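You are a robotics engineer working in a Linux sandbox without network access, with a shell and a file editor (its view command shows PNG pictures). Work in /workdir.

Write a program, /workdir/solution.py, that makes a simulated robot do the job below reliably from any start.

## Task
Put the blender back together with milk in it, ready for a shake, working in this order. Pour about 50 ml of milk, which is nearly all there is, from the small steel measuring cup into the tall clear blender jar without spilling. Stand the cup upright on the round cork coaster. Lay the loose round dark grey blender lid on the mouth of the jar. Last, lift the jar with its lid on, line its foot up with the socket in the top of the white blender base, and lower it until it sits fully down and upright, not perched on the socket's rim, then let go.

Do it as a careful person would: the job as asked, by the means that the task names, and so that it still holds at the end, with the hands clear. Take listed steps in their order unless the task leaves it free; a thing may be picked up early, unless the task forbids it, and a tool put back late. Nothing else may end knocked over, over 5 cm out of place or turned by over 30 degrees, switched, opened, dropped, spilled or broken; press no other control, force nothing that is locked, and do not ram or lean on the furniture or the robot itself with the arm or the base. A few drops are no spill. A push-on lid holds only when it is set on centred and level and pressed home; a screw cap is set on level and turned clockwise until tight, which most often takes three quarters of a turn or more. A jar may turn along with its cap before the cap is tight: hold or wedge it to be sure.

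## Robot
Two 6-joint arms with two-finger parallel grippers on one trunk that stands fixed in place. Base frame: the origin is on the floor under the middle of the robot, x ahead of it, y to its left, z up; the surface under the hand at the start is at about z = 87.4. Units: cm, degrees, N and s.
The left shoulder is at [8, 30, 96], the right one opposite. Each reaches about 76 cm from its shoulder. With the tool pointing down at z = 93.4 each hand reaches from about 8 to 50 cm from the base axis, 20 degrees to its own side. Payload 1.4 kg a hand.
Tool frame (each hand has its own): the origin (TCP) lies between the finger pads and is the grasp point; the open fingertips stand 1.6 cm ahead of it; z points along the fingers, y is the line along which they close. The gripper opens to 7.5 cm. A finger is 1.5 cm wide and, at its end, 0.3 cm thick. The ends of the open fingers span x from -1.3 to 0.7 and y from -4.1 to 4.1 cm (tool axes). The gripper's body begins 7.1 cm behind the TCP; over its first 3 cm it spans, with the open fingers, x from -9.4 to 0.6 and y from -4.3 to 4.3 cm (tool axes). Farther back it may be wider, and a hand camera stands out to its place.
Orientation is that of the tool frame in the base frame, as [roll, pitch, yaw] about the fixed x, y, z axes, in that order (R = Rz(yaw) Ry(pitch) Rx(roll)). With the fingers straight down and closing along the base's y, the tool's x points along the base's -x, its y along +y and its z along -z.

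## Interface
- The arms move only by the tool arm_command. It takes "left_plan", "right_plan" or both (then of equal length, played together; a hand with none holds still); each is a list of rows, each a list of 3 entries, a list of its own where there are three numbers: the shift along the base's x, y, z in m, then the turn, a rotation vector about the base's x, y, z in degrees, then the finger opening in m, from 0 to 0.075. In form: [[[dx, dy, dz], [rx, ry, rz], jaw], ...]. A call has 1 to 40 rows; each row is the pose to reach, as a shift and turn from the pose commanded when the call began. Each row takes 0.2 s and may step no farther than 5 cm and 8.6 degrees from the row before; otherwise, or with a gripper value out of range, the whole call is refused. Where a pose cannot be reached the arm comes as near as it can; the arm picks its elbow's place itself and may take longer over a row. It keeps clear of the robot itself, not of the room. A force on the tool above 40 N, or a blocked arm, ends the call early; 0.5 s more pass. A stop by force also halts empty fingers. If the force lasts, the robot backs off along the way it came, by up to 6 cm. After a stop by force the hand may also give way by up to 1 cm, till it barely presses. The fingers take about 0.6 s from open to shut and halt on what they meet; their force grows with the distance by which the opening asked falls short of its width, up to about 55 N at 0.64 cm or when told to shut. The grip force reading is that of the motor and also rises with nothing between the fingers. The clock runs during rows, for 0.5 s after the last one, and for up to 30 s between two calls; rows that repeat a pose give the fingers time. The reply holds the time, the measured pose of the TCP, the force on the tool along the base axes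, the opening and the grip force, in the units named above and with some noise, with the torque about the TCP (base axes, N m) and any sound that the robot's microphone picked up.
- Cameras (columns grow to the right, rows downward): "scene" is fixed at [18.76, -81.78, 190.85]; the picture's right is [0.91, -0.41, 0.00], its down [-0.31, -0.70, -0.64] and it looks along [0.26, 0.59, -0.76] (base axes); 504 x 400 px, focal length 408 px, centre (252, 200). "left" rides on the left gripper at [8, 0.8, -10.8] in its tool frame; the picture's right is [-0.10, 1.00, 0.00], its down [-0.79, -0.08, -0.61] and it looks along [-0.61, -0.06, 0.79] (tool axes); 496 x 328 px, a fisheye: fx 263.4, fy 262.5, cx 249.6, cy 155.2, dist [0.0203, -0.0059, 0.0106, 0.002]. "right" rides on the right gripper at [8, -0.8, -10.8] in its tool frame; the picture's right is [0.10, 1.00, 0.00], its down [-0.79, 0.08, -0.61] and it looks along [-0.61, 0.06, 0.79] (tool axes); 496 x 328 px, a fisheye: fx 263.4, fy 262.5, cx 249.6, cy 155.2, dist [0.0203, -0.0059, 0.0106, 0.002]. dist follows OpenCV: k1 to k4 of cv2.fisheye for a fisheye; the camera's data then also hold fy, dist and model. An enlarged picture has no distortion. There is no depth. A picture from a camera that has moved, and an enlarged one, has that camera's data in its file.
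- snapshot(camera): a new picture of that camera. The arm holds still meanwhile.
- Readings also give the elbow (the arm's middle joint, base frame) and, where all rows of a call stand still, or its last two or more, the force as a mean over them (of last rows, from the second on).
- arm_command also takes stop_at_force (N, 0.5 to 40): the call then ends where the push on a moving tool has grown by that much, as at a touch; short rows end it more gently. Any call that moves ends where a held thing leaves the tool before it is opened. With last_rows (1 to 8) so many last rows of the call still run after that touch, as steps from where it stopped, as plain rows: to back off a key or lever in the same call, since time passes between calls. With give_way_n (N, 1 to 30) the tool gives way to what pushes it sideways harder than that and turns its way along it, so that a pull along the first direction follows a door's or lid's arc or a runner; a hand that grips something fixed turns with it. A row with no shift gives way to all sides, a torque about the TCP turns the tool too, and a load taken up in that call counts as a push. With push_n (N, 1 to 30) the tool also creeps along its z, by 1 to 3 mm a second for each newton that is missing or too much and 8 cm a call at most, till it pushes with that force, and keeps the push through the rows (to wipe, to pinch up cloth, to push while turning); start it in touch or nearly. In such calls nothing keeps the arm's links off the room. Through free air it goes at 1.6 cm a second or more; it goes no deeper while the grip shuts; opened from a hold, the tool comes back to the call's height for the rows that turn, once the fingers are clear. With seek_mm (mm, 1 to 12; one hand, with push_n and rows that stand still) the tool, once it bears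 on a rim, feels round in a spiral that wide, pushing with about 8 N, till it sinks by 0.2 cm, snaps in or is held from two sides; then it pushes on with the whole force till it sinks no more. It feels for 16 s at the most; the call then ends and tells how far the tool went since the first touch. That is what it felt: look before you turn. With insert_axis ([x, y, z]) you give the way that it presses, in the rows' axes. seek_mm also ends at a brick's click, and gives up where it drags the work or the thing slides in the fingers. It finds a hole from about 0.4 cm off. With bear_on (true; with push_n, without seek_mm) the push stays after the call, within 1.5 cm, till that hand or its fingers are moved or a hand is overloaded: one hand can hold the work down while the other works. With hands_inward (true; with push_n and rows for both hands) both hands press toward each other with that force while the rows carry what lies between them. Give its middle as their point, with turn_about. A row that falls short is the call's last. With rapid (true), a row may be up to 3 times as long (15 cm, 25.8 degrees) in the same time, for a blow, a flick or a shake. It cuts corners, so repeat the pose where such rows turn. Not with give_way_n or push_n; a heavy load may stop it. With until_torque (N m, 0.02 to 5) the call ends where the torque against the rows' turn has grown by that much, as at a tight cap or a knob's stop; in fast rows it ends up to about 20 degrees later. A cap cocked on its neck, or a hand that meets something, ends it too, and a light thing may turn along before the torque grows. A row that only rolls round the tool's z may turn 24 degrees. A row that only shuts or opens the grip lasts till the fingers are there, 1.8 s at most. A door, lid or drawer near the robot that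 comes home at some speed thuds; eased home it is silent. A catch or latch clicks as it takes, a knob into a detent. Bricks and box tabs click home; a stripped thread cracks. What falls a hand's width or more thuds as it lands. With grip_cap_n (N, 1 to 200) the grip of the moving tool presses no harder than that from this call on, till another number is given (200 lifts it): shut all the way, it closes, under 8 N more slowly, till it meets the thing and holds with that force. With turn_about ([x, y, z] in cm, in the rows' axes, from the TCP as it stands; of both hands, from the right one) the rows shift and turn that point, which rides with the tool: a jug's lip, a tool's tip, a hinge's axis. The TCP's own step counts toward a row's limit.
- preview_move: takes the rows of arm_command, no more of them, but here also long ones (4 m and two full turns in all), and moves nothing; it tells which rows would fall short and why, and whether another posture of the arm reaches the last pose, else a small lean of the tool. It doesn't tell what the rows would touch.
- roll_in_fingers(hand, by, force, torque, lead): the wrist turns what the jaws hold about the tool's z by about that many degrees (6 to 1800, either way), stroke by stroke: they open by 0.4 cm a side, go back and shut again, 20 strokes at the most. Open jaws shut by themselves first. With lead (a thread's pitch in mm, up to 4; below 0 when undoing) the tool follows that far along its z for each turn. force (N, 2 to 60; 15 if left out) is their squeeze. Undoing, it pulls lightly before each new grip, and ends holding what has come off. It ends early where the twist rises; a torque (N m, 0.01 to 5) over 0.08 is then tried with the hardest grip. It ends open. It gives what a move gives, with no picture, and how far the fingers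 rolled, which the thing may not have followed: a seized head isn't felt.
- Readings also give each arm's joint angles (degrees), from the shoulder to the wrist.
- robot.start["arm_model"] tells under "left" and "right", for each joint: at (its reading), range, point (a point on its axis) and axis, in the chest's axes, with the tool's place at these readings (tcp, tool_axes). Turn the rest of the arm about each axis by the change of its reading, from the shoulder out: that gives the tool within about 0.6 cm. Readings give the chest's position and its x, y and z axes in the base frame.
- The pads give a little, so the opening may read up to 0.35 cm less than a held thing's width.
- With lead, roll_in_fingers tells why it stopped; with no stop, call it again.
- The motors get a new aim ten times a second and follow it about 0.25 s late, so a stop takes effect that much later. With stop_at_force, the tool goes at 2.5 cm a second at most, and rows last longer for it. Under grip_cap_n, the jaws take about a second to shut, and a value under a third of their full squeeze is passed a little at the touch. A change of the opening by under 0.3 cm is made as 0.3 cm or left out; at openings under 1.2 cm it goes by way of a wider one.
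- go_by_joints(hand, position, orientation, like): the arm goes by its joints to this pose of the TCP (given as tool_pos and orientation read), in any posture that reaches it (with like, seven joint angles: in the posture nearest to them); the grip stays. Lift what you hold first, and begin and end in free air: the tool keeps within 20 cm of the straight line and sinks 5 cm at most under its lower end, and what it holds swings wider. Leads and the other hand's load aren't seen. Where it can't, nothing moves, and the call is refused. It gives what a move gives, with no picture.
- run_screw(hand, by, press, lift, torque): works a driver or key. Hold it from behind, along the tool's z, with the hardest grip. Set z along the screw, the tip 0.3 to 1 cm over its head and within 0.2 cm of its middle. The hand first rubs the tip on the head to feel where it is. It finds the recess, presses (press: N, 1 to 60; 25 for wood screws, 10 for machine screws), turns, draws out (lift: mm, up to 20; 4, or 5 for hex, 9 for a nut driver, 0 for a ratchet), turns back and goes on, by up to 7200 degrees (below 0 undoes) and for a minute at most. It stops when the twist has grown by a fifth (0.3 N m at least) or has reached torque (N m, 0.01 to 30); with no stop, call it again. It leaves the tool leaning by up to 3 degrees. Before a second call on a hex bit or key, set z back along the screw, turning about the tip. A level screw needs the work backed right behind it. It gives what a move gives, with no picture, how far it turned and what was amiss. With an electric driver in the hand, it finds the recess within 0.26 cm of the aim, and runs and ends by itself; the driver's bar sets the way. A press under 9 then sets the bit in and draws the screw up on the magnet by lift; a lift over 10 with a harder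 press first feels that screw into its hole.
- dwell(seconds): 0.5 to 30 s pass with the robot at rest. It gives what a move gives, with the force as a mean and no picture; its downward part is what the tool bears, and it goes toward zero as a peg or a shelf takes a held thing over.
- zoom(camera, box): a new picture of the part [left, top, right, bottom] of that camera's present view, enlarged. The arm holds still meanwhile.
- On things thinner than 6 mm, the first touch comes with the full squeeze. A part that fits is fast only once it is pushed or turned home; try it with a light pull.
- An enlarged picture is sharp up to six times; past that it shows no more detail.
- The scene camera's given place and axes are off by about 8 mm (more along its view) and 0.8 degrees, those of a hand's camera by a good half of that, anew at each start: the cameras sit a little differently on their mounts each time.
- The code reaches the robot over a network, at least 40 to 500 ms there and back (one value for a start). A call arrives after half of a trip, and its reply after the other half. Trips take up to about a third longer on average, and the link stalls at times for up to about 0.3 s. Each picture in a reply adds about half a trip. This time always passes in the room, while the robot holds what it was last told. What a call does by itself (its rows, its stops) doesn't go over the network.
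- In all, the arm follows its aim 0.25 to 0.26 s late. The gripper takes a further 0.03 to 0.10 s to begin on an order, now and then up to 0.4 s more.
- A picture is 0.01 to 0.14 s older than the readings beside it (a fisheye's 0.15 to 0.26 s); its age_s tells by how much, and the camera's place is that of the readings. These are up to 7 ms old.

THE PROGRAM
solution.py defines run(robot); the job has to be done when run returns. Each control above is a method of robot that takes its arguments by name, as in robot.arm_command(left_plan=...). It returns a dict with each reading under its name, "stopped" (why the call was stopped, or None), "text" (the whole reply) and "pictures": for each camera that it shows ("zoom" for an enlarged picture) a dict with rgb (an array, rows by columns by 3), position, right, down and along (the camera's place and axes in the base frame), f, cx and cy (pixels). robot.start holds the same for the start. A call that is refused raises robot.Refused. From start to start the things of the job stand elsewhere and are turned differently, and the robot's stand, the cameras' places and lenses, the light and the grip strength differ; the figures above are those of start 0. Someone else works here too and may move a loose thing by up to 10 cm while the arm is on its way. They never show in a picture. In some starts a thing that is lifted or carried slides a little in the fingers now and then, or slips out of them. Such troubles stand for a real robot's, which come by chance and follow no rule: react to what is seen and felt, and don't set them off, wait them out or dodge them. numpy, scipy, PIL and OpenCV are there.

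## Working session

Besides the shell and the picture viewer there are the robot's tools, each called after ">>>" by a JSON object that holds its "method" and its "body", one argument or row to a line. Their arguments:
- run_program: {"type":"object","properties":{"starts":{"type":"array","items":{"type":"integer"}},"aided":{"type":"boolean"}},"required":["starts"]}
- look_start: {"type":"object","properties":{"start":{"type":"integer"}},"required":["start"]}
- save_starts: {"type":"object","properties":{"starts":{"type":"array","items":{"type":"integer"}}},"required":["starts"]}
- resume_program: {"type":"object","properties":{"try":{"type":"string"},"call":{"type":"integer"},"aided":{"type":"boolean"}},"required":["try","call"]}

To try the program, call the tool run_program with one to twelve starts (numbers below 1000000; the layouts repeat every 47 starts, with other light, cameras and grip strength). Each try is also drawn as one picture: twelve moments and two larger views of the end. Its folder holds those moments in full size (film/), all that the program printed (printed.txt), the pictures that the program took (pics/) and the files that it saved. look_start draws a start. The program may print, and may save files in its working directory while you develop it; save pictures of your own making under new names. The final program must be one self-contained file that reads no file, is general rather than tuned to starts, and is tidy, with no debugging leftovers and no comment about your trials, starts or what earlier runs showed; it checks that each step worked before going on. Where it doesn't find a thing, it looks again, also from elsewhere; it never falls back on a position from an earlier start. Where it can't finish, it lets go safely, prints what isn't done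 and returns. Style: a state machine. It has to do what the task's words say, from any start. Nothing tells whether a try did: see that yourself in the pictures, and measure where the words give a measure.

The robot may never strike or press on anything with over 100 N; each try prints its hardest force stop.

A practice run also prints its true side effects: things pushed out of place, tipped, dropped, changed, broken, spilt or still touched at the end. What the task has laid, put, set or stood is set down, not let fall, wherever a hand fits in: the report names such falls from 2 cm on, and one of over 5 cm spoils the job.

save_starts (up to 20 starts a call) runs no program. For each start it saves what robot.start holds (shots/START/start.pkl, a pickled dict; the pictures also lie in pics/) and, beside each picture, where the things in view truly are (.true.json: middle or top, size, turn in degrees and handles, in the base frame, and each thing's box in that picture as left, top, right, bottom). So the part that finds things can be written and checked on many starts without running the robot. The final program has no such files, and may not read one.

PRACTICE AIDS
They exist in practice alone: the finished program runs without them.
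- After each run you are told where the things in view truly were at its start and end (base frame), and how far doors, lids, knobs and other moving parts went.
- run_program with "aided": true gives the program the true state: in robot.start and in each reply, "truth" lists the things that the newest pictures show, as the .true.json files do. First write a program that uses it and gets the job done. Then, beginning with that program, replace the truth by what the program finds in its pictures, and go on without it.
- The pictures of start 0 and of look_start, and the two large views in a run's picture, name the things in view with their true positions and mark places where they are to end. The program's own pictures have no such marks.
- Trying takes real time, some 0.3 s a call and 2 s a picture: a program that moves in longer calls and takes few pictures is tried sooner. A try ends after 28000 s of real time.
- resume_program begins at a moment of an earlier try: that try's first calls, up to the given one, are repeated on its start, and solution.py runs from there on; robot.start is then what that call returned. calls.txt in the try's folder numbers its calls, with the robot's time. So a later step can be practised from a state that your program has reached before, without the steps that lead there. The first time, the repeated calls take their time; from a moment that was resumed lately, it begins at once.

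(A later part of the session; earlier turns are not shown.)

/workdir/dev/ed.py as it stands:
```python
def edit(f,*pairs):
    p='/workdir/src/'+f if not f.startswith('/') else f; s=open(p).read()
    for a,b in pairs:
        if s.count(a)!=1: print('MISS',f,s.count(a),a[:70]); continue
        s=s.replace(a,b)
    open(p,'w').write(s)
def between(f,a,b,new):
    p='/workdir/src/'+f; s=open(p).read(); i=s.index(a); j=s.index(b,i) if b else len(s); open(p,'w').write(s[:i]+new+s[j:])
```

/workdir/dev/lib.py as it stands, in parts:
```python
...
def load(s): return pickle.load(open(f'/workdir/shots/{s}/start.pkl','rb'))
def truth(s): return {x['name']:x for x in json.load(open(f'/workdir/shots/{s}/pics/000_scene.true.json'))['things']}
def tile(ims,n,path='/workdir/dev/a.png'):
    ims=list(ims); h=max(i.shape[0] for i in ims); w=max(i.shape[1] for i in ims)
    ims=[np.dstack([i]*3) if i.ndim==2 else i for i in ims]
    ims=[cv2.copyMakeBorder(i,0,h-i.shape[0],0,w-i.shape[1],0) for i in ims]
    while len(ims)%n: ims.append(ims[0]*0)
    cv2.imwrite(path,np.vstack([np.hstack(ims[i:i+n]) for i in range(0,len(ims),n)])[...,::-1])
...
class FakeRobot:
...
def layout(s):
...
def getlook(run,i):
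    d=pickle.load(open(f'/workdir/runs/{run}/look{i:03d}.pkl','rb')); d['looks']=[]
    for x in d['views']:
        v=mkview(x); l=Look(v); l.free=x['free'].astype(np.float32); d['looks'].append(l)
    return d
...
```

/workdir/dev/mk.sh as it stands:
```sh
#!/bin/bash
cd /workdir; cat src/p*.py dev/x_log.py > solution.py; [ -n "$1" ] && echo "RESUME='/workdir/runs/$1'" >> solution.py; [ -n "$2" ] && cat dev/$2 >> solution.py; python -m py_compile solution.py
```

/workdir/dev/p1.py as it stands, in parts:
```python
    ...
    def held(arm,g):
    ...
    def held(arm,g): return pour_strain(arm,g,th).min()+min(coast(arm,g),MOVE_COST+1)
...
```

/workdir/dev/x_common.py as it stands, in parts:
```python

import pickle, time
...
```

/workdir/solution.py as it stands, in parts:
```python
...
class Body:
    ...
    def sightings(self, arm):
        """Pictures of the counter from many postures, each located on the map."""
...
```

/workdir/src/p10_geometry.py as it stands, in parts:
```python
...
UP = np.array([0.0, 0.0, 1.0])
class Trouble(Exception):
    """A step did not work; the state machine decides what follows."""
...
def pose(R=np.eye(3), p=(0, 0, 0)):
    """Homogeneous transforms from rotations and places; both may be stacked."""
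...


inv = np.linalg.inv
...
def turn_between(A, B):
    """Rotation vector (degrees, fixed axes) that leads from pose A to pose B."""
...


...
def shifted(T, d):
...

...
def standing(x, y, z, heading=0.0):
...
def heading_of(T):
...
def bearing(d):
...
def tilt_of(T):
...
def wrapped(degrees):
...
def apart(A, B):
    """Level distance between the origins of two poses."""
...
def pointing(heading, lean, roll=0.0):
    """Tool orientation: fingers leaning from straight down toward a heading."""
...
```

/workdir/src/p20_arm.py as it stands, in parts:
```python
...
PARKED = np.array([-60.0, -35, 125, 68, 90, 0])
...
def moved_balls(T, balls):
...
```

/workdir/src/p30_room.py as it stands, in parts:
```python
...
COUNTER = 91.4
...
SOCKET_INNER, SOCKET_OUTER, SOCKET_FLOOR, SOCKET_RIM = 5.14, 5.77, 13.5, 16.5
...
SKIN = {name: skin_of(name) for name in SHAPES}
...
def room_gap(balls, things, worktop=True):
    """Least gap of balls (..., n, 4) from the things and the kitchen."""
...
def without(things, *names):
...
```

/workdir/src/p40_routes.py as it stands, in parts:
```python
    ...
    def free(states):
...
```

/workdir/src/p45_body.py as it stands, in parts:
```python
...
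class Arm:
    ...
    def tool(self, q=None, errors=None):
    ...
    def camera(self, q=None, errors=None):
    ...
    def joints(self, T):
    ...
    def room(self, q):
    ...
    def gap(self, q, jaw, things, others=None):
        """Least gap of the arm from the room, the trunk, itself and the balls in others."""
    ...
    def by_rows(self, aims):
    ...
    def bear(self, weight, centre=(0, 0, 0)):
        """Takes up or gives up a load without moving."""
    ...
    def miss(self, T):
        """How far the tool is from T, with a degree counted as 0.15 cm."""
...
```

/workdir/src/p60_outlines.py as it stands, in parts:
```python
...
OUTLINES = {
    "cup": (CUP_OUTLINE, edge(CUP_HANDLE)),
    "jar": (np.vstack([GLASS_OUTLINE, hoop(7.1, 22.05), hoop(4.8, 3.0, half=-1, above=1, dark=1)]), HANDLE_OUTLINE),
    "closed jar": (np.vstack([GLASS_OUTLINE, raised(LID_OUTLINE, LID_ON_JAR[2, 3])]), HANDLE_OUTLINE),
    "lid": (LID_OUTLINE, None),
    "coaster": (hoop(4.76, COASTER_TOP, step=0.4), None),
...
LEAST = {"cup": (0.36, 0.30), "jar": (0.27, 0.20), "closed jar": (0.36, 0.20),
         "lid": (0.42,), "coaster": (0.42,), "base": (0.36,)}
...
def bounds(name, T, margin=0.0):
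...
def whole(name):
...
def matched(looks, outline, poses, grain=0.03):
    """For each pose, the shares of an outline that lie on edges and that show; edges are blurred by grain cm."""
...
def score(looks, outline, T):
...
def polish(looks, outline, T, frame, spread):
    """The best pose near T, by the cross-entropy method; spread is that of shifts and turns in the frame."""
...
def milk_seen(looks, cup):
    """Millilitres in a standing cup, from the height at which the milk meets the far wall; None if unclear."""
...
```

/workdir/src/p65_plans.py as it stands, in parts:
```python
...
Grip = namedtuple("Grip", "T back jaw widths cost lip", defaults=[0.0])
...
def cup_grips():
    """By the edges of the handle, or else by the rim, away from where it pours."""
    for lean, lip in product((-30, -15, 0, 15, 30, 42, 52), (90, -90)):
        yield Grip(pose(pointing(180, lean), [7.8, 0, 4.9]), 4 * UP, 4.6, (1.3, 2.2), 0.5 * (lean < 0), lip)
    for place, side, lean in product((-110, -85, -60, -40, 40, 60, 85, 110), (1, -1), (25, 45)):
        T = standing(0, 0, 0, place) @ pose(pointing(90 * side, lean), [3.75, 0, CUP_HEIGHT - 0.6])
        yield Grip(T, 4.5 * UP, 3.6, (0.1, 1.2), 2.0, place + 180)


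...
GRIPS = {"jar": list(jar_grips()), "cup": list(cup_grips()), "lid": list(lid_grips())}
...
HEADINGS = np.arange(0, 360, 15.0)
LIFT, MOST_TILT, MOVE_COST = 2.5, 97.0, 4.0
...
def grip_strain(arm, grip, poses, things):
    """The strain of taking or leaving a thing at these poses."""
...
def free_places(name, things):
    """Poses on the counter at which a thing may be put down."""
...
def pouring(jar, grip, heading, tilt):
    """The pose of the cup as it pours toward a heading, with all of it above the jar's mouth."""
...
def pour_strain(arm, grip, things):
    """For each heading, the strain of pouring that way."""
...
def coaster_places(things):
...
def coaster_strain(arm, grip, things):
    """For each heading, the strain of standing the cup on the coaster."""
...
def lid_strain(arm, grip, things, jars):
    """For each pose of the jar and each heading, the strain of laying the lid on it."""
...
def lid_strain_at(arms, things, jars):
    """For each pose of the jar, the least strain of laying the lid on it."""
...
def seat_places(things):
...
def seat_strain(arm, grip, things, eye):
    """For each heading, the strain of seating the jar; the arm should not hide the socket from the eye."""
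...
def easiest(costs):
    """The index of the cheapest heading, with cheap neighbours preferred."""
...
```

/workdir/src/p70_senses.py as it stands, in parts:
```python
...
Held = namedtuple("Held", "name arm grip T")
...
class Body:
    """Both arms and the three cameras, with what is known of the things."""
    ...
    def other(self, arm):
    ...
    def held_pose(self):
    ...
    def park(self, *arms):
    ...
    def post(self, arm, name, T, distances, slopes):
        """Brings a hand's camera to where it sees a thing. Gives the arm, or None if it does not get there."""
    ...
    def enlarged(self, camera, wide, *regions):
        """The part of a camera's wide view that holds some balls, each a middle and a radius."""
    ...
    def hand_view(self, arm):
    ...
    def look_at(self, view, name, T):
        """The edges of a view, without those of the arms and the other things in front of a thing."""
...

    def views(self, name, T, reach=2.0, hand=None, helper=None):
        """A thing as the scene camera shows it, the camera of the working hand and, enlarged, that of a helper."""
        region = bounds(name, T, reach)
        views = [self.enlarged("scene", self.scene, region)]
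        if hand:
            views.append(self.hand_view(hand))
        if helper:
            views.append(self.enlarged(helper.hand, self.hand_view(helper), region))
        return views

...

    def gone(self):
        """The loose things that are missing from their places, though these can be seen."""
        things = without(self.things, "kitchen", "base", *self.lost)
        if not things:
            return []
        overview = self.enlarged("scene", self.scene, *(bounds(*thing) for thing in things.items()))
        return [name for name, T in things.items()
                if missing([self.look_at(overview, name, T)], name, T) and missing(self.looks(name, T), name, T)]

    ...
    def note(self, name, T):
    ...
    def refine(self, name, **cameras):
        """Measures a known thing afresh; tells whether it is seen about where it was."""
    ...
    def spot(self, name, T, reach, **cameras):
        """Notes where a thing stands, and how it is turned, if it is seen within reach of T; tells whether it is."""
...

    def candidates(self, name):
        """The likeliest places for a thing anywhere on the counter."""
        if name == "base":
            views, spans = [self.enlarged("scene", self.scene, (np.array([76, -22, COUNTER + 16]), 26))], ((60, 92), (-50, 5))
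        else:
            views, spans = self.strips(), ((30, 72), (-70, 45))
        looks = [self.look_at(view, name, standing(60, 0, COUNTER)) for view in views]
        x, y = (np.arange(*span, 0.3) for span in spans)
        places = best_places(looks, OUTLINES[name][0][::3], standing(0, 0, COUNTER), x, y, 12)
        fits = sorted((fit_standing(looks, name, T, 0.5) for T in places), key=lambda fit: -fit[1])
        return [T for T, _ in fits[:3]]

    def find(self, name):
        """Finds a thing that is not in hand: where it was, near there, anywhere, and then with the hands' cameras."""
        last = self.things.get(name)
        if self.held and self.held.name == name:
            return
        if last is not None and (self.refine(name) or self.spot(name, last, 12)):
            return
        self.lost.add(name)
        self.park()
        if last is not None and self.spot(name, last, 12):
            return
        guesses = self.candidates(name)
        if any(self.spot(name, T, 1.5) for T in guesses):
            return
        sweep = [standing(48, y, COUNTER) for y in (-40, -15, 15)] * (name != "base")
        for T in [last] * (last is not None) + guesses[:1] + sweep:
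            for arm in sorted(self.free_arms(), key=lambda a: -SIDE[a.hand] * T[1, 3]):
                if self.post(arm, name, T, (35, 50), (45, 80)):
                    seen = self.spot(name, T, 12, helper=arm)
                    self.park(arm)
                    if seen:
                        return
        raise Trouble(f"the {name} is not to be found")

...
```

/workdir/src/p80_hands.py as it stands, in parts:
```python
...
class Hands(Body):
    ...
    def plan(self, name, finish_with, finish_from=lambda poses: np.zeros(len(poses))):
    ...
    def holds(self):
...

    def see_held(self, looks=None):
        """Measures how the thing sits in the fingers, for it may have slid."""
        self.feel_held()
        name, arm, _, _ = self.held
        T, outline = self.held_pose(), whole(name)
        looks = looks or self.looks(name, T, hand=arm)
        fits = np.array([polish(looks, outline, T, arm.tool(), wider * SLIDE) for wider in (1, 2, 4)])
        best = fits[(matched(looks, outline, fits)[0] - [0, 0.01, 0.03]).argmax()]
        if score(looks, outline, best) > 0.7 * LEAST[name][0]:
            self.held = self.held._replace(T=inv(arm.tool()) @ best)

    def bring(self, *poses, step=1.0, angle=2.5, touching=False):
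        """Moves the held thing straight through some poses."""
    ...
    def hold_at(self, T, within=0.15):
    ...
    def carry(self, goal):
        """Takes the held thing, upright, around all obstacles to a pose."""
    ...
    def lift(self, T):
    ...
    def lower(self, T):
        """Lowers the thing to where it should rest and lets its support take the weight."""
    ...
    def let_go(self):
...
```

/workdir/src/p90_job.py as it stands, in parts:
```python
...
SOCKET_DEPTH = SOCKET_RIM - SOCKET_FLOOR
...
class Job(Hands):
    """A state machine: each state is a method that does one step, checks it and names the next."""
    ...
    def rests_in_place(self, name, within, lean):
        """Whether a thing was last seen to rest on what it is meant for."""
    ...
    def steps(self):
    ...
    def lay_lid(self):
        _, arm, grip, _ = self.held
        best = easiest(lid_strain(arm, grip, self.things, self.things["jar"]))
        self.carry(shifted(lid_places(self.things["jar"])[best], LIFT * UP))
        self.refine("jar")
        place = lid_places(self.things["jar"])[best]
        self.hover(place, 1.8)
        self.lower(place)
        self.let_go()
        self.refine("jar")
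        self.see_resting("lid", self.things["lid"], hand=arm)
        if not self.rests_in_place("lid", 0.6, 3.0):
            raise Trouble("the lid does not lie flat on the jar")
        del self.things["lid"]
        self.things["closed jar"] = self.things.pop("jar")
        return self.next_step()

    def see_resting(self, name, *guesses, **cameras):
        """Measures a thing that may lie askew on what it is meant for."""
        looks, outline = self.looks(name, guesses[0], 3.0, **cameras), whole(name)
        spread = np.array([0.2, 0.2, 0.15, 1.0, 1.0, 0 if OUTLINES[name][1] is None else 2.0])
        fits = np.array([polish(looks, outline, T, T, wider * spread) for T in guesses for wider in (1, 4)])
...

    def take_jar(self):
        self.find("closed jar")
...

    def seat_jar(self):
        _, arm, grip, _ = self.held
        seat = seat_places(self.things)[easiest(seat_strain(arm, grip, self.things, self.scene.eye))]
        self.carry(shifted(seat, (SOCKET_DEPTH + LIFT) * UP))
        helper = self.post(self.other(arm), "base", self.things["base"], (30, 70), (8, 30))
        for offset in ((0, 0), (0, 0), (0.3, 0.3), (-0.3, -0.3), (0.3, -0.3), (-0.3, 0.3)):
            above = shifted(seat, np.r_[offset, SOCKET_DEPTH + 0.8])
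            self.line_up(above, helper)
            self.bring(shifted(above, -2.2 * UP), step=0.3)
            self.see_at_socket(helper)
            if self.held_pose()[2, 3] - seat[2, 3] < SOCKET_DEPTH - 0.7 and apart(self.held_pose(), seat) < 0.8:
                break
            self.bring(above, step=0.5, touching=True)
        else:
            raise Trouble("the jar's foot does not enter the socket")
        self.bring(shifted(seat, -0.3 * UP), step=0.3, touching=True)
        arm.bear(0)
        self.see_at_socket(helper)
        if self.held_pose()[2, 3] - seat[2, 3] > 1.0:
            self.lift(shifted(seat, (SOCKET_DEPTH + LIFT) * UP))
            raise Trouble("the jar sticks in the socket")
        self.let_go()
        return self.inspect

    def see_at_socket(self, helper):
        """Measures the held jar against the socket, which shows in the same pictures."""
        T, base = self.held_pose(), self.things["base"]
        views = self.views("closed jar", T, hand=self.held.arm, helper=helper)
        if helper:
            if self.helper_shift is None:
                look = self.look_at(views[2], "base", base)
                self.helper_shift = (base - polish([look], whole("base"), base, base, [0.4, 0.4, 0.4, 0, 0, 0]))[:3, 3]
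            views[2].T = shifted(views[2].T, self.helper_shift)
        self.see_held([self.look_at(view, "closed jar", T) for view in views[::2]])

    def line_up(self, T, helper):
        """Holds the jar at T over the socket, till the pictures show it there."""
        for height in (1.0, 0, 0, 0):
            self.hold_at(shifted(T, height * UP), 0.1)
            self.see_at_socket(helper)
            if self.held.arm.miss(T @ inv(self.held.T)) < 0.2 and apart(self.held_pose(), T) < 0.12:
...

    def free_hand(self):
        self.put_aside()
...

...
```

```bash
cd /workdir; export OMP_NUM_THREADS=1
python - <<'EOF'
import sys; sys.path.insert(0,'/workdir/dev')
from ed import *
between('p90_job.py','    def see_resting(self','    def take_jar','')
between('p90_job.py','    def seat_jar(self','    def free_hand','''    def seat_jar(self):
        _, arm, grip, _ = self.held
        seat = seat_places(self.things)[easiest(seat_strain(arm, grip, self.things, self.scene.eye))]
        clear = shifted(seat, (SOCKET_DEPTH + LIFT) * UP)
        self.carry(clear)
        helper = self.post_at_socket(self.other(arm))

        def height():
            self.see_held(**({"helper": helper} if helper else {}))
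            return self.held_pose()[2, 3] - seat[2, 3]

        height()
        self.hold_at(shifted(clear, -UP))
        for offset in ((0, 0), (0, 0), (0.3, 0.3), (-0.3, -0.3), (0.3, -0.3), (-0.3, 0.3)):
            above = shifted(seat, np.r_[offset, SOCKET_DEPTH + 0.8])
            for _ in range(4):
                height()
                lined_up = apart(self.held_pose(), above) < 0.13 and arm.miss(above @ inv(self.held.T)) < 0.3
                self.hold_at(above, 0.13 if lined_up else 0.08)
                if lined_up:
                    break
            self.bring(shifted(above, -2.2 * UP), step=0.3)
            if height() < SOCKET_DEPTH - 0.7 and apart(self.held_pose(), seat) < 0.8:
                break
            self.bring(above, step=0.5, touching=True)
        else:
            raise Trouble("the jar's foot does not enter the socket")
        self.bring(shifted(seat, -0.3 * UP), step=0.3, touching=True)
        arm.bear(0)
        if height() > 1.0:
            self.lift(clear)
            raise Trouble("the jar sticks in the socket")
        self.let_go()
        return self.inspect

    def post_at_socket(self, arm):
        """Brings a hand's camera level with the socket and makes it agree with the scene camera on where that is."""
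        base, outline = self.things["base"], whole("base")
        if not self.post(arm, "base", base, (30, 70), (8, 30)):
            return None
        looks = self.looks("base", base, helper=arm)[1:]
        seen = polish(looks, outline, base, base, [0.4, 0.4, 0.4, 0, 0, 0])
        if score(looks, outline, seen) < 0.6 * LEAST["base"][0]:
            return None
        arm.errors[6:9] += (base - seen)[:3, 3]
        return arm

    def inspect(self):
        """With the hands clear, looks whether all still holds."""
        self.park()
        self.find("cup")
        self.refine("coaster")
        if not (self.see_askew("closed jar") and all(self.steps().values())):
            raise Trouble("not everything is in its place")

''')
edit('p90_job.py',('''        self.see_resting("lid", self.things["lid"], hand=arm)
        if not self.rests_in_place("lid", 0.6, 3.0):''','''        if not (self.see_askew("lid", hand=arm) and self.rests_in_place("lid", 0.6, 3.0)):'''),
 ('''self.see_held(**({"helper": helper} if helper else {}))''','self.see_held(helper)'))
edit('p80_hands.py',("def see_held(self, looks=None):","def see_held(self, helper=None):"),
 ("looks = looks or self.looks(name, T, hand=arm)","looks = self.looks(name, T, hand=None if helper else arm, helper=helper)"))
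between('p70_senses.py','    def views(self','    def gone','''    def looks(self, name, T, reach=2.0, hand=None, helper=None):
        """Looks at a thing by the scene camera, the camera of the working hand and, enlarged, that of a helper."""
        region = bounds(name, T, reach)
        views = [self.enlarged("scene", self.scene, region)]
        if hand:
            views.append(self.hand_view(hand))
        if helper:
            views.append(self.enlarged(helper.hand, self.hand_view(helper), region))
        return [self.look_at(view, name, T) for view in views]

''')
edit('p70_senses.py',("    def candidates(self",'''    def see_askew(self, name, **cameras):
        """Measures a thing that may sit too high or tilted on another; tells whether it is seen."""
        T, outline = self.things[name], whole(name)
        looks = self.looks(name, T, 4.0, **cameras)
        spread = np.array([0.2, 0.2, 0.15, 1.0, 1.0, 0 if OUTLINES[name][1] is None else 2.0])
        guesses = ((T, 1), (T, 4), (shifted(T, (SOCKET_RIM - SOCKET_FLOOR) * UP), 4))
        fits = np.array([polish(looks, outline, guess, guess, wider * spread) for guess, wider in guesses])
        best = fits[(matched(looks, outline, fits)[0] - [0, 0.03, 0.05]).argmax()]
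        seen = score(looks, OUTLINES[name][0], best) > LEAST[name][0]
        if seen:
            self.note(name, best)
        return seen

    def spot_near(self, name):
        T = self.things.get(name)
        return T is not None and (self.see_askew(name) if T[2, 3] > COUNTER + 1 else self.spot(name, T, 12))

    def candidates(self'''),
 ('''        last = self.things.get(name)
        if self.held and self.held.name == name:
            return
        if last is not None and (self.refine(name) or self.spot(name, last, 12)):
            return
        self.lost.add(name)
        self.park()
        if last is not None and self.spot(name, last, 12):
            return
''','''        if self.held and self.held.name == name or name in self.things and self.refine(name) or self.spot_near(name):
            return
        self.lost.add(name)
        self.park()
        if self.spot_near(name):
            return
'''),
 ('''        sweep = [standing(48, y, COUNTER) for y in (-40, -15, 15)] * (name != "base")
        for T in [last] * (last is not None) + guesses[:1] + sweep:''','''        sweep = [standing(48, y, COUNTER) for y in (-45, -25, -5, 15)] * (name != "base")
        for T in [self.things.get(name, guesses[1]), guesses[0]] + sweep:'''))
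EOF
cat > dev/x_log.py <<'EOF'

import pickle, time, os
np.set_printoptions(precision=2, suppress=True, linewidth=170)
LOG=open('log.txt','w'); DUMP=[]; CLOCK=[0,0]; T0=time.time(); PICS=[0]
def log(*a): print('%4.0f #%d'%tuple(CLOCK),*a,file=LOG,flush=True)
_print=print
def print(*a,**k):
    _print(*a,**k)
    if 'file' not in k: log('PRINT',*a)
def fmt(T): return '(%.2f,%.2f,%.2f h%.1f t%.1f)'%(*T[:3,3],heading_of(T),tilt_of(T))
class Spy:
    def __init__(s, robot): s.r=robot; s.start=robot.start; s.Refused=robot.Refused; s.truth={x['name']:x for x in robot.start.get('truth',[])}
    def __getattr__(s, k):
        def f(**kw):
            r=getattr(s.r,k)(**kw); CLOCK[1]+=1; PICS[0]+=k in('zoom','snapshot')
            if 'time_s' in r: CLOCK[0]=r['time_s']
            if r.get('stopped'): log('STOPPED',k,r['stopped'])
            for line in r.get('text','').split('\n'):
                if 'sound' in line.lower() or 'hear' in line.lower(): log('SOUND',line[:200])
            for x in r.get('truth',[]): s.truth[x['name']]=x
            return r
        return f
NAMES={'jar':'blender jar','closed jar':'blender jar','cup':'measuring cup','lid':'blender jar lid','coaster':'cork coaster','base':'blender base jar seat'}
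def tru(name):
    x=JOB.robot.truth.get(NAMES[name])
    return '' if not x else 'TRUE %s y%s t%s z%s'%(x.get('centre',x.get('top')),x.get('yaw'),x.get('tilt'),x.get('foot_top_z',[0])[0])
def dump(kind,name,looks,T):
    views=[dict({k:v for k,v in l.view.__dict__.items() if k!='grey'},free=np.packbits(l.free>0)) for l in looks]
    pickle.dump(dict(kind=kind,name=name,views=views,T=T,truth=dict(JOB.robot.truth),things=dict(JOB.things),tool=[a.tool() for a in JOB.arms]),open('look%03d.pkl'%len(DUMP),'wb')); DUMP.append(kind); return 'L%d'%(len(DUMP)-1)
def each(looks,o,T): return np.array([score([l],o,T) for l in looks])
def wrap(cls,name,before=None,after=None):
    f=getattr(cls,name)
    def g(self,*a,**k):
        if before: before(self,*a,**k)
        r=f(self,*a,**k)
        if after: after(self,r,*a,**k)
        return r
    g.__name__=name; setattr(cls,name,g)
_fit=fit_standing
def fit_standing(looks,name,T,reach):
    F,sure=_fit(looks,name,T,reach)
    if reach!=0.5: log('fit',name,fmt(F),'d',(F-T)[:2,3],'sure %.2f'%sure,*[each(looks,o,F) for o in OUTLINES[name] if o is not None],tru(name),dump('fit',name,looks,F))
    return F,sure
_looks=Body.looks
def looks_(self,*a,**k):
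    self.last_looks=_looks(self,*a,**k); return self.last_looks
Body.looks=looks_
def b_held(self,*a): self.before=self.held_pose()
def a_held(self,r,*a):
    T=self.held_pose(); n=self.held.name; L=self.last_looks
    log('held',n,fmt(T),'d',(T-self.before)[:3,3],turn_between(self.before,T).round(1),each(L,whole(n),T),'w',self.held.arm.width,tru(n),dump('held',n,L,T))
wrap(Hands,'see_held',b_held,a_held)
def b_ref(self,n,**k): self.before=self.things[n]
for _k in('refine','see_askew'): wrap(Body,_k,b_ref,lambda s,r,n,_k=_k,**k: log(_k,n,bool(r),fmt(s.things[n]),'d',(s.things[n]-s.before)[:3,3],each(s.last_looks,OUTLINES[n][0],s.things[n]),tru(n),dump(_k,n,s.last_looks,s.things[n])))
_missing=missing
def missing(looks,n,T):
    r=_missing(looks,n,T)
    if r: log('missing?',n,matched(looks,OUTLINES[n][0],T[None],0.06)[:,0],tru(n),dump('missing',n,looks,T))
    return r
def gname(name,g):
    if 'jar' in name: return 'b%.0f/l%.0f/z%.0f'%(wrapped(bearing(g.T[:3,2])-180),np.degrees(np.arccos(-g.T[2,2])),g.T[2,3])
    return ('rim' if g.cost>=2 else 'hdl')+'%.0f'%np.degrees(np.arccos(-g.T[2,2]))
wrap(Hands,'plan',None,lambda s,m,n,*a: log('plan',n,'%.1f'%m.cost,m.arm.hand,gname(n,m.grip),None if m.place is None else fmt(m.place)))
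wrap(Hands,'lower',None,lambda s,r,T: log('lowered',(s.held_pose()-T)[:3,3]))
wrap(Arm,'set_jaw',None,lambda s,r,j: j or log('closed',s.width))
def b_sock(s,a): s.before=a.errors.copy()
wrap(Job,'post_at_socket',b_sock,lambda s,r,a: log('helper',bool(r),(a.errors-s.before)[6:9],'eye',a.camera()[:3,3].round(),'base',fmt(s.things['base']),each(s.last_looks,whole('base'),s.things['base']),dump('base','base',s.last_looks,s.things['base'])))
wrap(Job,'calibrate',None,lambda s,r: [log('cal',a.hand,len(s.sightings[a.hand]),a.errors.round(1)) for a in s.arms])
wrap(Job,'measure_milk',None,lambda s,r: log('milk %.1f'%r,[round(float(milk_seen([l],s.things['cup']) or -1),1) for l in s.last_looks],dump('milk','cup',s.last_looks,s.things['cup'])))
def save_job(self,name):
    d={k:v for k,v in self.__dict__.items() if k not in('robot','arms','counter','sightings','held','way_out','failed_grips','last_looks','scene')}
    d['_arms']=[{k:v for k,v in a.__dict__.items() if k!='robot'} for a in self.arms]; d['_views']=[self.scene.__dict__]
    h=self.held; d['_held']=h and (h.name,self.arms.index(h.arm),[g is h.grip for g in GRIPS[h.name]].index(True),h.T); d['_state']=name; d['_clock']=list(CLOCK)
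    pickle.dump(d,open('state%d.pkl'%CLOCK[1],'wb'))
def enter(name):
    def f(self):
        if self.calibrated and name not in('recover','give_up'): self.arms[0].by_rows([self.arms[0].aim]); save_job(self,name)
        log('==',name,'real %.0f cpu %.0f pics %d'%(time.time()-T0,time.process_time(),PICS[0]))
    return f
for n in 'survey calibrate take_cup pour stand_cup check_milk place_jar take_lid lay_lid take_jar seat_jar inspect recover free_hand give_up'.split(): wrap(Job,n,enter(n))
RESUME=None
def run(robot):
    global JOB
    spy=Spy(robot)
    if not RESUME: JOB=Job(spy); return JOB.run()
    d=pickle.load(open(RESUME,'rb')); JOB=Job(spy) if 0 else Job.__new__(Job); JOB.robot=spy
    def made(cls,x): o=cls.__new__(cls); o.__dict__.update(x); return o
    JOB.arms=[made(Arm,dict(a,robot=spy)) for a in d.pop('_arms')]; JOB.scene=made(View,d.pop('_views')[0])
    h=d.pop('_held'); JOB.held=h and Held(h[0],JOB.arms[h[1]],GRIPS[h[0]][h[2]],h[3]); JOB.way_out=None; JOB.failed_grips=[]
    state=d.pop('_state'); CLOCK[:]=d.pop('_clock'); JOB.__dict__.update(d); JOB.survey=getattr(JOB,state); JOB.run()
EOF
python - <<'EOF'
import sys; sys.path.insert(0,'/workdir/dev')
from ed import *
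edit('/workdir/dev/lib.py',("l.free=x['free'].astype(np.float32)","l.free=(x['free'] if x['free'].ndim==2 else np.unpackbits(x['free'])[:l.free.size].reshape(l.free.shape)).astype(np.float32)"))
EOF
cat > dev/p2.py <<'EOF'
from lib import *
import warnings; warnings.simplefilter('ignore')
def sim(s):
    th,arms,eye=layout(s); J=Job(FakeRobot(load(s))); J.things=th; out='%d cup%s'%(s,fmt(th['cup']))
    for a in J.arms: a.q=PARKED
    def fin(arm,g): return pour_strain(arm,g,J.things).min()+min(coaster_strain(arm,g,J.things).min(),MOVE_COST+1)
    def chain(n,*f):
        nonlocal out
        for k in range(5):
            m=J.plan(n,*f); out+=' [%.1f %s %s]'%(m.cost,m.arm.hand[0],gname(n,m.grip))
            if m.place is None: return m
            th[n]=m.place; out+=fmt(m.place)
        raise Trouble('LOOP')
    try:
        m=chain('cup',fin); c=coaster_strain(m.arm,m.grip,th); out+=' co%.1f'%c.min()
        th['cup']=coaster_places(th)[c.argmin() if np.isfinite(c.min()) else 10]; out+=' |jar'+fmt(th['jar'])
        chain('jar',J.seating_cost,lambda jars: lid_strain_at(J.arms,th,jars)); out+=' |lid'
        chain('lid',lambda arm,g: lid_strain(arm,g,th,th['jar']).min())
    except Trouble as e: out+=' !!'+str(e)
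    return out
for s in eval(sys.argv[1]): t=time.time(); print(sim(s),'%.0fs'%(time.time()-t),flush=True)
EOF
dev/mk.sh; cd dev; (python p2.py "range(0,47,2)" > p2a.txt &  python p2.py "range(1,47,2)" > p2b.txt; wait); cat p2a.txt p2b.txt | sort -n
```

```text
0 cup(54,-33,-173) [0.0 r hdl52] co0.0 |jar(48,-9,63) [5.5 r b99/l89/z13](44,-8,135) [0.1 r b58/l93/z11] |lid [0.1 r hdl52] 3s
1 cup(55,-29,-177) [0.0 r hdl52] co0.0 |jar(52,-15,0) [10.7 r b-105/l82/z11](44,-14,-90) [0.2 r b-59/l100/z14] |lid [0.1 r hdl52] 3s
2 cup(47,-26,155) [4.5 r hdl15](44,-24,150) [0.4 l hdl52] co0.0 |jar(51,2,-93) [4.6 r b-74/l91/z13](44,6,-105) [0.1 r b-59/l100/z14] |lid [4.7 r hdl52](44,-18,30) [0.1 l hdl52] 5s
3 cup(46,-25,1) [6.7 r rim25](44,-24,-120) [0.0 r hdl52] co0.0 |jar(49,-5,141) [4.6 r b58/l93/z11](44,-14,135) [0.1 r b59/l100/z14] |lid [0.1 r hdl52] 4s
4 cup(47,-21,-3) [7.6 r rim25](44,-24,105) [0.7 l hdl52] co0.0 |jar(51,1,-92) [4.6 r b-74/l91/z13](44,6,-105) [0.1 r b-59/l100/z14] |lid [4.7 r hdl52](44,-18,30) [0.1 l hdl52] 5s
5 cup(47,-33,-6) [6.2 r rim25](44,-28,-120) [0.0 r hdl52] co0.0 |jar(44,-11,-24) [5.6 r b-90/l90/z13](44,-14,-90) [1.0 r b-59/l100/z14] |lid [0.1 r hdl52] 4s
6 cup(49,-18,174) [0.2 r hdl52] co0.0 |jar(50,-1,162) [4.5 r b58/l93/z13](44,6,180) [0.1 r b59/l100/z14] |lid [4.7 r hdl52](44,-18,30) [0.1 l hdl52] 3s
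7 cup(46,-31,168) [0.0 r hdl52] co0.0 |jar(45,-5,-107) [2.4 r b-75/l98/z14] |lid [1.5 r hdl52] 1s
8 cup(44,-19,7) !!no grip on the cup leads to its goal 1s
9 cup(40,-30,40) [6.2 r rim25](39,-28,120) [0.1 l hdl52] co0.0 |jar(42,-7,164) [0.1 r b74/l91/z13] |lid [0.1 r hdl52] 3s
10 cup(48,-34,34) [10.3 r rim45](44,-34,120) [4.2 r hdl15](44,-34,150) [0.0 r hdl52] co0.0 |jar(49,-12,167) [4.4 r b58/l93/z13](44,-14,135) [0.1 r b59/l100/z14] |lid [0.1 r hdl52] 5s
11 cup(53,-16,-156) [0.1 r hdl52] co0.0 |jar(49,0,159) [4.5 r b58/l93/z11](44,6,165) [0.1 r b59/l100/z14] |lid [4.7 r hdl52](44,-18,30) [0.1 l hdl52] 3s
12 cup(41,-25,-75) [6.1 r rim25](44,-24,-150) [0.0 r hdl52] co0.0 |jar(48,-11,178) [0.8 r b58/l93/z13] |lid [0.7 r hdl52] 3s
13 cup(51,-27,97) [6.3 r rim45](52,-24,165) [0.2 r hdl52] co0.0 |jar(51,-3,93) [4.9 r b74/l91/z13](44,-14,135) [0.1 r b59/l100/z14] |lid [0.1 r hdl52] 4s
14 cup(48,-30,-170) [0.0 r hdl52] co0.0 |jar(49,-16,-174) [1.8 r b58/l93/z13] |lid [0.3 r hdl52] 1s
15 cup(48,-17,-59) !!no grip on the cup leads to its goal 1s
16 cup(55,-24,136) [6.5 r rim45](56,-24,165) [0.5 r hdl52] co0.0 |jar(51,-3,167) [4.6 r b74/l91/z13](44,-14,135) [0.1 r b59/l100/z14] |lid [0.1 r hdl52] 4s
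17 cup(55,-22,-166) [2.3 r hdl52] co1.3 |jar(50,1,-99) [5.1 r b-74/l91/z13](44,-8,-90) [0.5 r b-59/l100/z14] |lid [0.1 r hdl52] 3s
18 cup(49,-24,-73) [6.0 r rim45](48,-24,-150) [0.0 r hdl52] co0.0 |jar(43,-9,-7) [6.8 l b90/l90/z13](48,-24,90) [1.3 r b75/l98/z14] |lid [0.1 r hdl52] 4s
19 cup(44,-23,90) !!no grip on the cup leads to its goal 1s
20 cup(57,-29,-178) [0.0 r hdl52] co0.0 |jar(50,-12,172) [4.4 r b74/l91/z13](44,-14,120) [0.1 r b58/l93/z11] |lid [0.1 r hdl52] 3s
21 cup(56,-22,-173) [0.1 r hdl52] co0.1 |jar(44,-3,-82) [4.7 r b-74/l91/z13](44,-8,-90) [0.2 r b-59/l100/z14] |lid [0.1 r hdl52] 3s
22 cup(46,-30,104) [6.2 r rim25](48,-28,150) [0.1 r hdl52] co0.0 |jar(52,-5,0) [6.4 r b-99/l89/z13](44,-8,-90) [0.2 r b-59/l100/z14] |lid [0.1 r hdl52] 4s
23 cup(50,-18,131) [0.6 l hdl52] co0.0 |jar(47,4,12) [6.2 r b-99/l89/z13](44,6,-90) [0.2 r b-59/l100/z14] |lid [4.7 r hdl52](44,-18,30) [0.1 l hdl52] 3s
24 cup(56,-30,-173) [0.0 r hdl52] co0.0 |jar(52,-15,0) [11.3 r b-105/l82/z11](44,-14,-90) [0.8 r b-59/l100/z14] |lid [0.1 r hdl52] 3s
25 cup(39,-25,21) [8.1 r rim45](44,-24,135) [1.9 r hdl52] co0.0 |jar(53,-3,88) [5.2 r b90/l90/z13](44,-14,135) [0.4 r b59/l100/z14] |lid [0.1 r hdl52] 4s
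26 cup(41,-24,64) !!no grip on the cup leads to its goal 2s
27 cup(48,-23,102) !!no grip on the cup leads to its goal 2s
28 cup(43,-32,10) [6.9 r rim25](48,-34,-120) [0.5 r hdl52] co0.0 |jar(51,-15,106) [4.4 r b74/l91/z13](48,-18,135) [0.1 r b58/l93/z11] |lid [0.1 r hdl52] 4s
29 cup(49,-23,-170) [0.0 r hdl52] co0.0 |jar(52,-10,0) [8.0 r b-98/l82/z11](44,-14,-90) [0.9 r b-59/l100/z14] |lid [0.1 r hdl52] 3s
30 cup(42,-28,-1) [6.1 r rim25](44,-28,-120) [0.0 r hdl52] co0.0 |jar(47,-8,-95) [1.2 r b-59/l100/z14] |lid [1.0 r hdl52] 3s
31 cup(55,-36,170) [0.0 r hdl52] co0.0 |jar(43,-9,-17) [6.0 r b-99/l89/z13](44,-8,-90) [0.8 r b-59/l100/z14] |lid [0.1 r hdl52] 3s
32 cup(43,-21,-3) [6.9 r rim25](44,-24,-105) [0.8 r hdl52] co0.0 |jar(47,-8,86) [4.7 r b90/l90/z13](44,-14,135) [0.1 r b59/l100/z14] |lid [0.1 r hdl52] 5s
33 cup(41,-24,37) [6.1 r rim25](44,-24,120) [0.0 l hdl52] co0.0 |jar(46,2,5) [5.7 r b-99/l89/z13](44,6,-90) [0.2 r b-59/l100/z14] |lid [4.7 r hdl52](44,-18,30) [0.1 l hdl52] 5s
34 cup(53,-23,175) [0.0 r hdl52] co0.0 |jar(51,-3,-166) [4.8 l b-74/l91/z13](44,-8,-120) [0.4 r b-58/l93/z13] |lid [0.1 r hdl52] 3s
35 cup(48,-23,95) !!no grip on the cup leads to its goal 1s
36 cup(52,-28,-93) [6.0 r rim45](52,-28,-165) [0.0 r hdl52] co0.0 |jar(42,-10,0) [5.8 l b90/l90/z13](44,-34,90) [0.6 r b58/l93/z13] |lid [0.1 r hdl52] 4s
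37 cup(46,-23,-19) [6.7 r rim25](44,-24,-120) [0.0 r hdl52] co0.0 |jar(44,-6,89) [4.8 r b90/l90/z13](44,-8,150) [0.2 r b59/l100/z14] |lid [0.1 r hdl52] 4s
38 cup(49,-19,-145) [4.0 r hdl15](48,-18,165) [0.0 l hdl52] co0.0 |jar(43,10,92) [5.0 l b58/l93/z13](44,12,135) [0.6 r b59/l100/z14] |lid [4.7 r hdl52](44,-18,0) [0.1 l hdl52] 5s
39 cup(47,-25,-79) [6.0 r rim25](48,-24,-165) [0.0 r hdl52] co0.0 |jar(47,-10,-5) [6.4 r b-100/l96/z14](44,-14,-90) [0.2 r b-59/l100/z14] |lid [0.1 r hdl52] 4s
40 cup(43,-31,88) [6.1 r rim45](44,-28,150) [0.0 r hdl52] co0.0 |jar(44,-4,-3) [6.1 r b-99/l89/z13](44,-8,-90) [0.7 r b-59/l100/z14] |lid [0.1 r hdl52] 5s
41 cup(43,-24,-20) [6.1 r rim45](43,-28,-120) [0.0 r hdl52] co0.0 |jar(47,-5,0) [6.4 r b-99/l89/z13](43,-8,-90) [0.5 r b-74/l91/z13] |lid [0.1 r hdl52] 5s
42 cup(47,-26,164) [0.0 r hdl52] co0.0 |jar(47,-10,0) [3.9 r b-100/l96/z14] |lid [0.5 r hdl52] 2s
43 cup(51,-26,168) [0.0 r hdl52] co0.0 |jar(44,-9,4) [5.9 l b90/l90/z13](44,-34,90) [0.7 r b58/l93/z13] |lid [0.1 r hdl52] 3s
44 cup(54,-18,-126) [4.2 r hdl52](48,-18,165) [0.0 l hdl52] co0.0 |jar(46,-3,2) [6.4 l b90/l90/z13](48,16,120) [0.9 r b75/l105/z16] |lid [4.7 r hdl52](44,-18,0) [0.1 l hdl52] 5s
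45 cup(53,-15,-172) [1.4 r hdl52] co1.4 |jar(46,-0,-8) [5.7 r b-90/l90/z13](44,6,-90) [0.8 r b-59/l100/z14] |lid [4.7 r hdl52](44,-18,30) [0.1 l hdl52] 3s
46 cup(44,-30,-11) [6.0 r rim45](44,-28,-120) [0.0 r hdl52] co0.0 |jar(48,-6,-173) [4.4 r b58/l93/z13](44,-8,135) [0.1 r b58/l93/z11] |lid [0.1 r hdl52] 4s
```

```bash
cd /workdir/dev; export OMP_NUM_THREADS=1; cat > p3.py <<'EOF'
from lib import *
import warnings; warnings.simplefilter('ignore')
for s in (8,15,19,26,27,35):
    th,arms,eye=layout(s); print(s,{k:fmt(T) for k,T in th.items()},len(free_places('cup',th)))
    P=free_places('cup',th); print('  places',sorted({(round(p[0,3]),round(p[1,3])) for p in P}))
    for a in arms:
        now=[(gname('cup',g),round(float(c),1)) for g in GRIPS['cup'] for c in grip_strain(a,g,th['cup'][None],without(th,'cup')) if np.isfinite(c)]
        fin=[(gname('cup',g),round(g.lip),round(float(c),1)) for g in GRIPS['cup'] for c in [pour_strain(a,g,th).min()] if np.isfinite(c)]
        print('  ',a.hand,'now',now[:8],len(now),'fin',fin[:8],len(fin))
EOF
python p3.py
```

```text
8 {'cup': '(44,-19,7)', 'jar': '(52,0,0)', 'lid': '(50,-40,0)', 'coaster': '(49,25,0)', 'kitchen': '(76,-16,0)', 'base': '(76,-16,0)'} 290
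  places [(44, -24), (44, -18), (44, -14), (44, 12), (48, -24), (48, -18), (48, -14), (48, 12), (52, -24), (52, -18), (52, -14), (56, -24), (56, -18), (56, -14), (56, 12), (56, 16)]
   right now [('rim25', 1.0), ('rim45', 1.0), ('rim25', 1.0), ('rim45', 1.0), ('rim25', 1.0), ('rim45', 1.0), ('rim25', 1.0), ('rim45', 1.0)] 14 fin [] 0
   left now [] 0 fin [] 0
15 {'cup': '(48,-17,-59)', 'jar': '(52,0,0)', 'lid': '(50,-40,0)', 'coaster': '(54,16,0)', 'kitchen': '(76,-16,0)', 'base': '(76,-16,0)'} 351
  places [(44, -24), (44, -18), (44, -14), (44, 12), (44, 22), (44, 26), (48, -24), (48, -18), (48, -14), (48, 26), (52, -24), (52, -18), (52, -14), (52, 26), (56, -24), (56, -18), (56, -14), (56, 26)]
   right now [('rim25', 1.6), ('rim25', 1.0), ('rim45', 1.0), ('rim25', 1.0), ('rim45', 1.0), ('rim25', 2.7), ('rim45', 1.0)] 7 fin [] 0
   left now [] 0 fin [] 0
19 {'cup': '(44,-23,90)', 'jar': '(52,0,0)', 'lid': '(50,-40,0)', 'coaster': '(45,18,0)', 'kitchen': '(76,-16,0)', 'base': '(76,-16,0)'} 312
  places [(44, -24), (44, -18), (44, -14), (48, -24), (48, -18), (48, -14), (52, -24), (52, -18), (52, -14), (52, 26), (56, -24), (56, -18), (56, -14), (56, 12), (56, 16), (56, 22), (56, 26)]
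   right now [('hdl30', 0.2), ('hdl30', 0.2), ('hdl15', 0.7), ('hdl15', 0.7), ('rim25', 1.2), ('rim45', 1.0), ('rim25', 2.6), ('rim25', 1.0)] 17 fin [] 0
   left now [] 0 fin [] 0
26 {'cup': '(41,-24,64)', 'jar': '(52,0,0)', 'lid': '(50,-40,0)', 'coaster': '(42,25,0)', 'kitchen': '(76,-16,0)', 'base': '(76,-16,0)'} 390
  places [(44, -24), (44, -18), (44, -14), (44, 12), (48, -24), (48, -18), (48, -14), (48, 12), (48, 16), (52, -24), (52, -18), (52, -14), (52, 16), (52, 22), (52, 26), (56, -24), (56, -18), (56, -14), (56, 12), (56, 16), (56, 22), (56, 26)]
   right now [('rim25', 1.0), ('rim45', 1.0), ('rim25', 1.0), ('rim45', 1.0), ('rim25', 2.1), ('rim45', 2.8), ('rim25', 1.0), ('rim45', 1.0)] 14 fin [] 0
   left now [] 0 fin [] 0
27 {'cup': '(48,-23,102)', 'jar': '(52,0,0)', 'lid': '(50,-40,0)', 'coaster': '(41,29,0)', 'kitchen': '(76,-16,0)', 'base': '(76,-16,0)'} 426
  places [(44, -24), (44, -18), (44, -14), (44, 12), (44, 16), (48, -24), (48, -18), (48, -14), (48, 12), (48, 16), (52, -24), (52, -18), (52, -14), (52, 16), (52, 22), (52, 26), (56, -24), (56, -18), (56, -14), (56, 12), (56, 16), (56, 22), (56, 26)]
   right now [('rim25', 2.2), ('rim25', 1.0), ('rim45', 1.0), ('rim25', 1.0), ('rim45', 1.0), ('rim25', 1.0), ('rim45', 1.0), ('rim25', 1.1)] 9 fin [] 0
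   left now [] 0 fin [] 0
35 {'cup': '(48,-23,95)', 'jar': '(52,0,0)', 'lid': '(50,-40,0)', 'coaster': '(49,15,0)', 'kitchen': '(76,-16,0)', 'base': '(76,-16,0)'} 318
  places [(44, -24), (44, -18), (44, -14), (44, 26), (48, -24), (48, -18), (48, -14), (48, 26), (52, -24), (52, -18), (52, -14), (52, 26), (56, -24), (56, -18), (56, -14), (56, 26)]
   right now [('hdl30', 1.3), ('hdl30', 1.3), ('rim45', 1.7), ('rim25', 1.1), ('rim45', 2.0), ('rim25', 1.0), ('rim45', 1.0), ('rim25', 1.0)] 13 fin [] 0
   left now [] 0 fin [] 0
```

```bash
cd /workdir/dev; export OMP_NUM_THREADS=1; cat > p3.py <<'EOF'
from lib import *
import warnings; warnings.simplefilter('ignore')
th,arms,eye=layout(8); print(th['jar'][:3,3])
for a in arms:
  for lean in (15,30,42,52,60):
    for lip in (60,90,120,180,-120,-90,-60):
        g=Grip(pose(pointing(180, lean), [7.8, 0, 4.9]), 4 * UP, 4.6, (1.3, 2.2),0,lip)
        cups=np.array([pouring(th["jar"], g, HEADINGS, t) for t in (0,35,70,MOST_TILT)]); q=a.joints(cups@g.T); room=a.room(q)
        c=pour_strain(a,g,th); k=room.min(0).argmax()
        if room.min(0).max()>-5: print(a.hand,lean,lip,'%.1f'%c.min(),'h',HEADINGS[k],room[:,k].round(),a.gap(q[:,k],2,without(th,'cup')).round(1),room_gap(moved_balls(cups[:,k],SKIN['cup']),without(th,'cup')).round(1))
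for s in (8,15,19,26,27,35):
    th,arms,eye=layout(s); J=Job(FakeRobot(load(s))); J.things=th; out=''
    for k in range(3):
        m=J.plan('jar',J.seating_cost,lambda jars: lid_strain_at(J.arms,th,jars)); out+=' [%.1f %s %s]'%(m.cost,m.arm.hand[0],gname('jar',m.grip))
        if m.place is None: break
        th['jar']=m.place; out+=fmt(m.place)
    print(s,out)
EOF
python p3.py
```

```text
[52.   0.  91.4]
right 52 -90 inf h 120.0 [-2. 10. 29. 15.] [5.  5.9 5.  3.1] [1.4 2.3 1.7 2.7]
right 60 60 inf h 270.0 [12. 59. 39.  2.] [ 5.   4.1  0.7 -0.6] [1.4 2.3 1.6 0.5]
right 60 90 0.0 h 300.0 [22. 33. 47. 19.] [5.1 6.  5.  3.4] [1.4 2.3 1.7 2.7]
right 60 -90 0.0 h 120.0 [25. 31. 37. 18.] [5.1 6.  5.  3.4] [1.4 2.3 1.7 2.7]
right 60 -60 inf h 150.0 [15. 59. 38.  2.] [ 5.   4.1  0.7 -0.6] [1.4 2.3 1.6 0.5]
left 52 90 inf h 240.0 [-2. 10. 29. 15.] [5.  5.9 5.  3.1] [1.4 2.3 1.7 2.7]
left 60 60 inf h 210.0 [15. 59. 38.  2.] [ 5.   4.1  0.7 -0.6] [1.4 2.3 1.6 0.5]
left 60 90 0.0 h 240.0 [25. 31. 37. 18.] [5.1 6.  5.  3.4] [1.4 2.3 1.7 2.7]
left 60 -90 0.0 h 60.0 [22. 33. 47. 19.] [5.1 6.  5.  3.4] [1.4 2.3 1.7 2.7]
left 60 -60 inf h 90.0 [12. 59. 39.  2.] [ 5.   4.1  0.7 -0.6] [1.4 2.3 1.6 0.5]
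8  [6.2 r b-99/l89/z13](44,6,-90) [0.7 r b-59/l100/z14]
15  [5.7 r b-99/l89/z13](44,6,-90) [0.2 r b-59/l100/z14]Traceback (most recent call last):
  File "/workdir/dev/p3.py", line 14, in <module>
    m=J.plan('jar',J.seating_cost,lambda jars: lid_strain_at(J.arms,th,jars)); out+=' [%.1f %s %s]'%(m.cost,m.arm.hand[0],gname('jar',m.grip))
  File "<string>", line 1354, in plan
lib.Trouble: no grip on the jar leads to its goal
```

```bash
cd /workdir/dev; export OMP_NUM_THREADS=1; python - <<'EOF'
from ed import *
edit('p65_plans.py',("product((-30, -15, 0, 15, 30, 42, 52), (90, -90))","product((-30, -15, 0, 15, 30, 42, 52, 58), (90, -90))"),("0.5 * (lean < 0), lip)","0.5 * (not 0 <= lean < 55), lip)"))
EOF
(python p2.py "(8,15,19,2,38)" > p2a.txt &  python p2.py "(26,27,35,4,23)" > p2b.txt; wait); cat p2a.txt p2b.txt | sort -n; cd ..; dev/mk.sh
```

```text
2 cup(47,-26,155) [0.5 r hdl58] co0.2 |jar(51,2,-93) [4.6 r b-74/l91/z13](44,6,-105) [0.1 r b-59/l100/z14] |lid [4.7 r hdl52](44,-18,30) [0.1 l hdl52] 3s
4 cup(47,-21,-3) [6.6 r rim45](44,-18,-105) [0.5 r hdl58] co0.2 |jar(51,1,-92) [4.6 r b-74/l91/z13](44,6,-105) [0.1 r b-59/l100/z14] |lid [4.7 r hdl52](44,-18,30) [0.1 l hdl52] 4s
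8 cup(44,-19,7) [6.5 r rim45](44,-18,-105) [0.5 r hdl58] co0.2 |jar(52,0,0) [6.2 r b-99/l89/z13](44,6,-90) [0.7 r b-59/l100/z14] |lid [4.7 r hdl52](44,-18,30) [0.1 l hdl52] 4s
15 cup(48,-17,-59) [6.5 r rim45](48,-18,-165) [0.5 r hdl58] co0.2 |jar(52,0,0) [5.8 r b-99/l89/z13](44,-8,-90) [0.2 r b-59/l100/z14] |lid [0.1 r hdl52] 4s
19 cup(44,-23,90) [6.5 r rim25](44,-24,120) [0.5 l hdl58] co0.2 |jar(52,0,0) [5.8 r b-99/l89/z13](44,-8,-90) [0.2 r b-59/l100/z14] |lid [0.1 r hdl52] 4s
23 cup(50,-18,131) [0.6 l hdl52] co0.0 |jar(47,4,12) [6.2 r b-99/l89/z13](44,6,-90) [0.2 r b-59/l100/z14] |lid [4.7 r hdl52](44,-18,30) [0.1 l hdl52] 3s
26 cup(41,-24,64) [6.6 r rim25](44,-24,120) [0.5 l hdl58] co0.2 |jar(52,0,0) [6.8 r b-99/l89/z13](44,6,-90) [1.3 r b-59/l100/z14] |lid [4.7 r hdl52](44,-18,30) [0.1 l hdl52] 5s
27 cup(48,-23,102) [6.5 r rim25](48,-24,135) [0.5 l hdl58] co0.2 |jar(52,0,0) [6.9 r b-99/l89/z13](44,6,-90) [1.4 r b-59/l100/z14] |lid [4.7 r hdl52](44,-18,30) [0.1 l hdl52] 5s
35 cup(48,-23,95) [6.5 r rim25](48,-24,120) [0.5 l hdl58] co0.2 |jar(52,0,0) [5.8 r b-99/l89/z13](44,-8,-90) [0.2 r b-59/l100/z14] |lid [0.1 r hdl52] 4s
38 cup(49,-19,-145) [4.0 r hdl15](48,-18,165) [0.0 l hdl52] co0.0 |jar(43,10,92) [5.0 l b58/l93/z13](44,12,135) [0.6 r b59/l100/z14] |lid [4.7 r hdl52](44,-18,0) [0.1 l hdl52] 5s
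```

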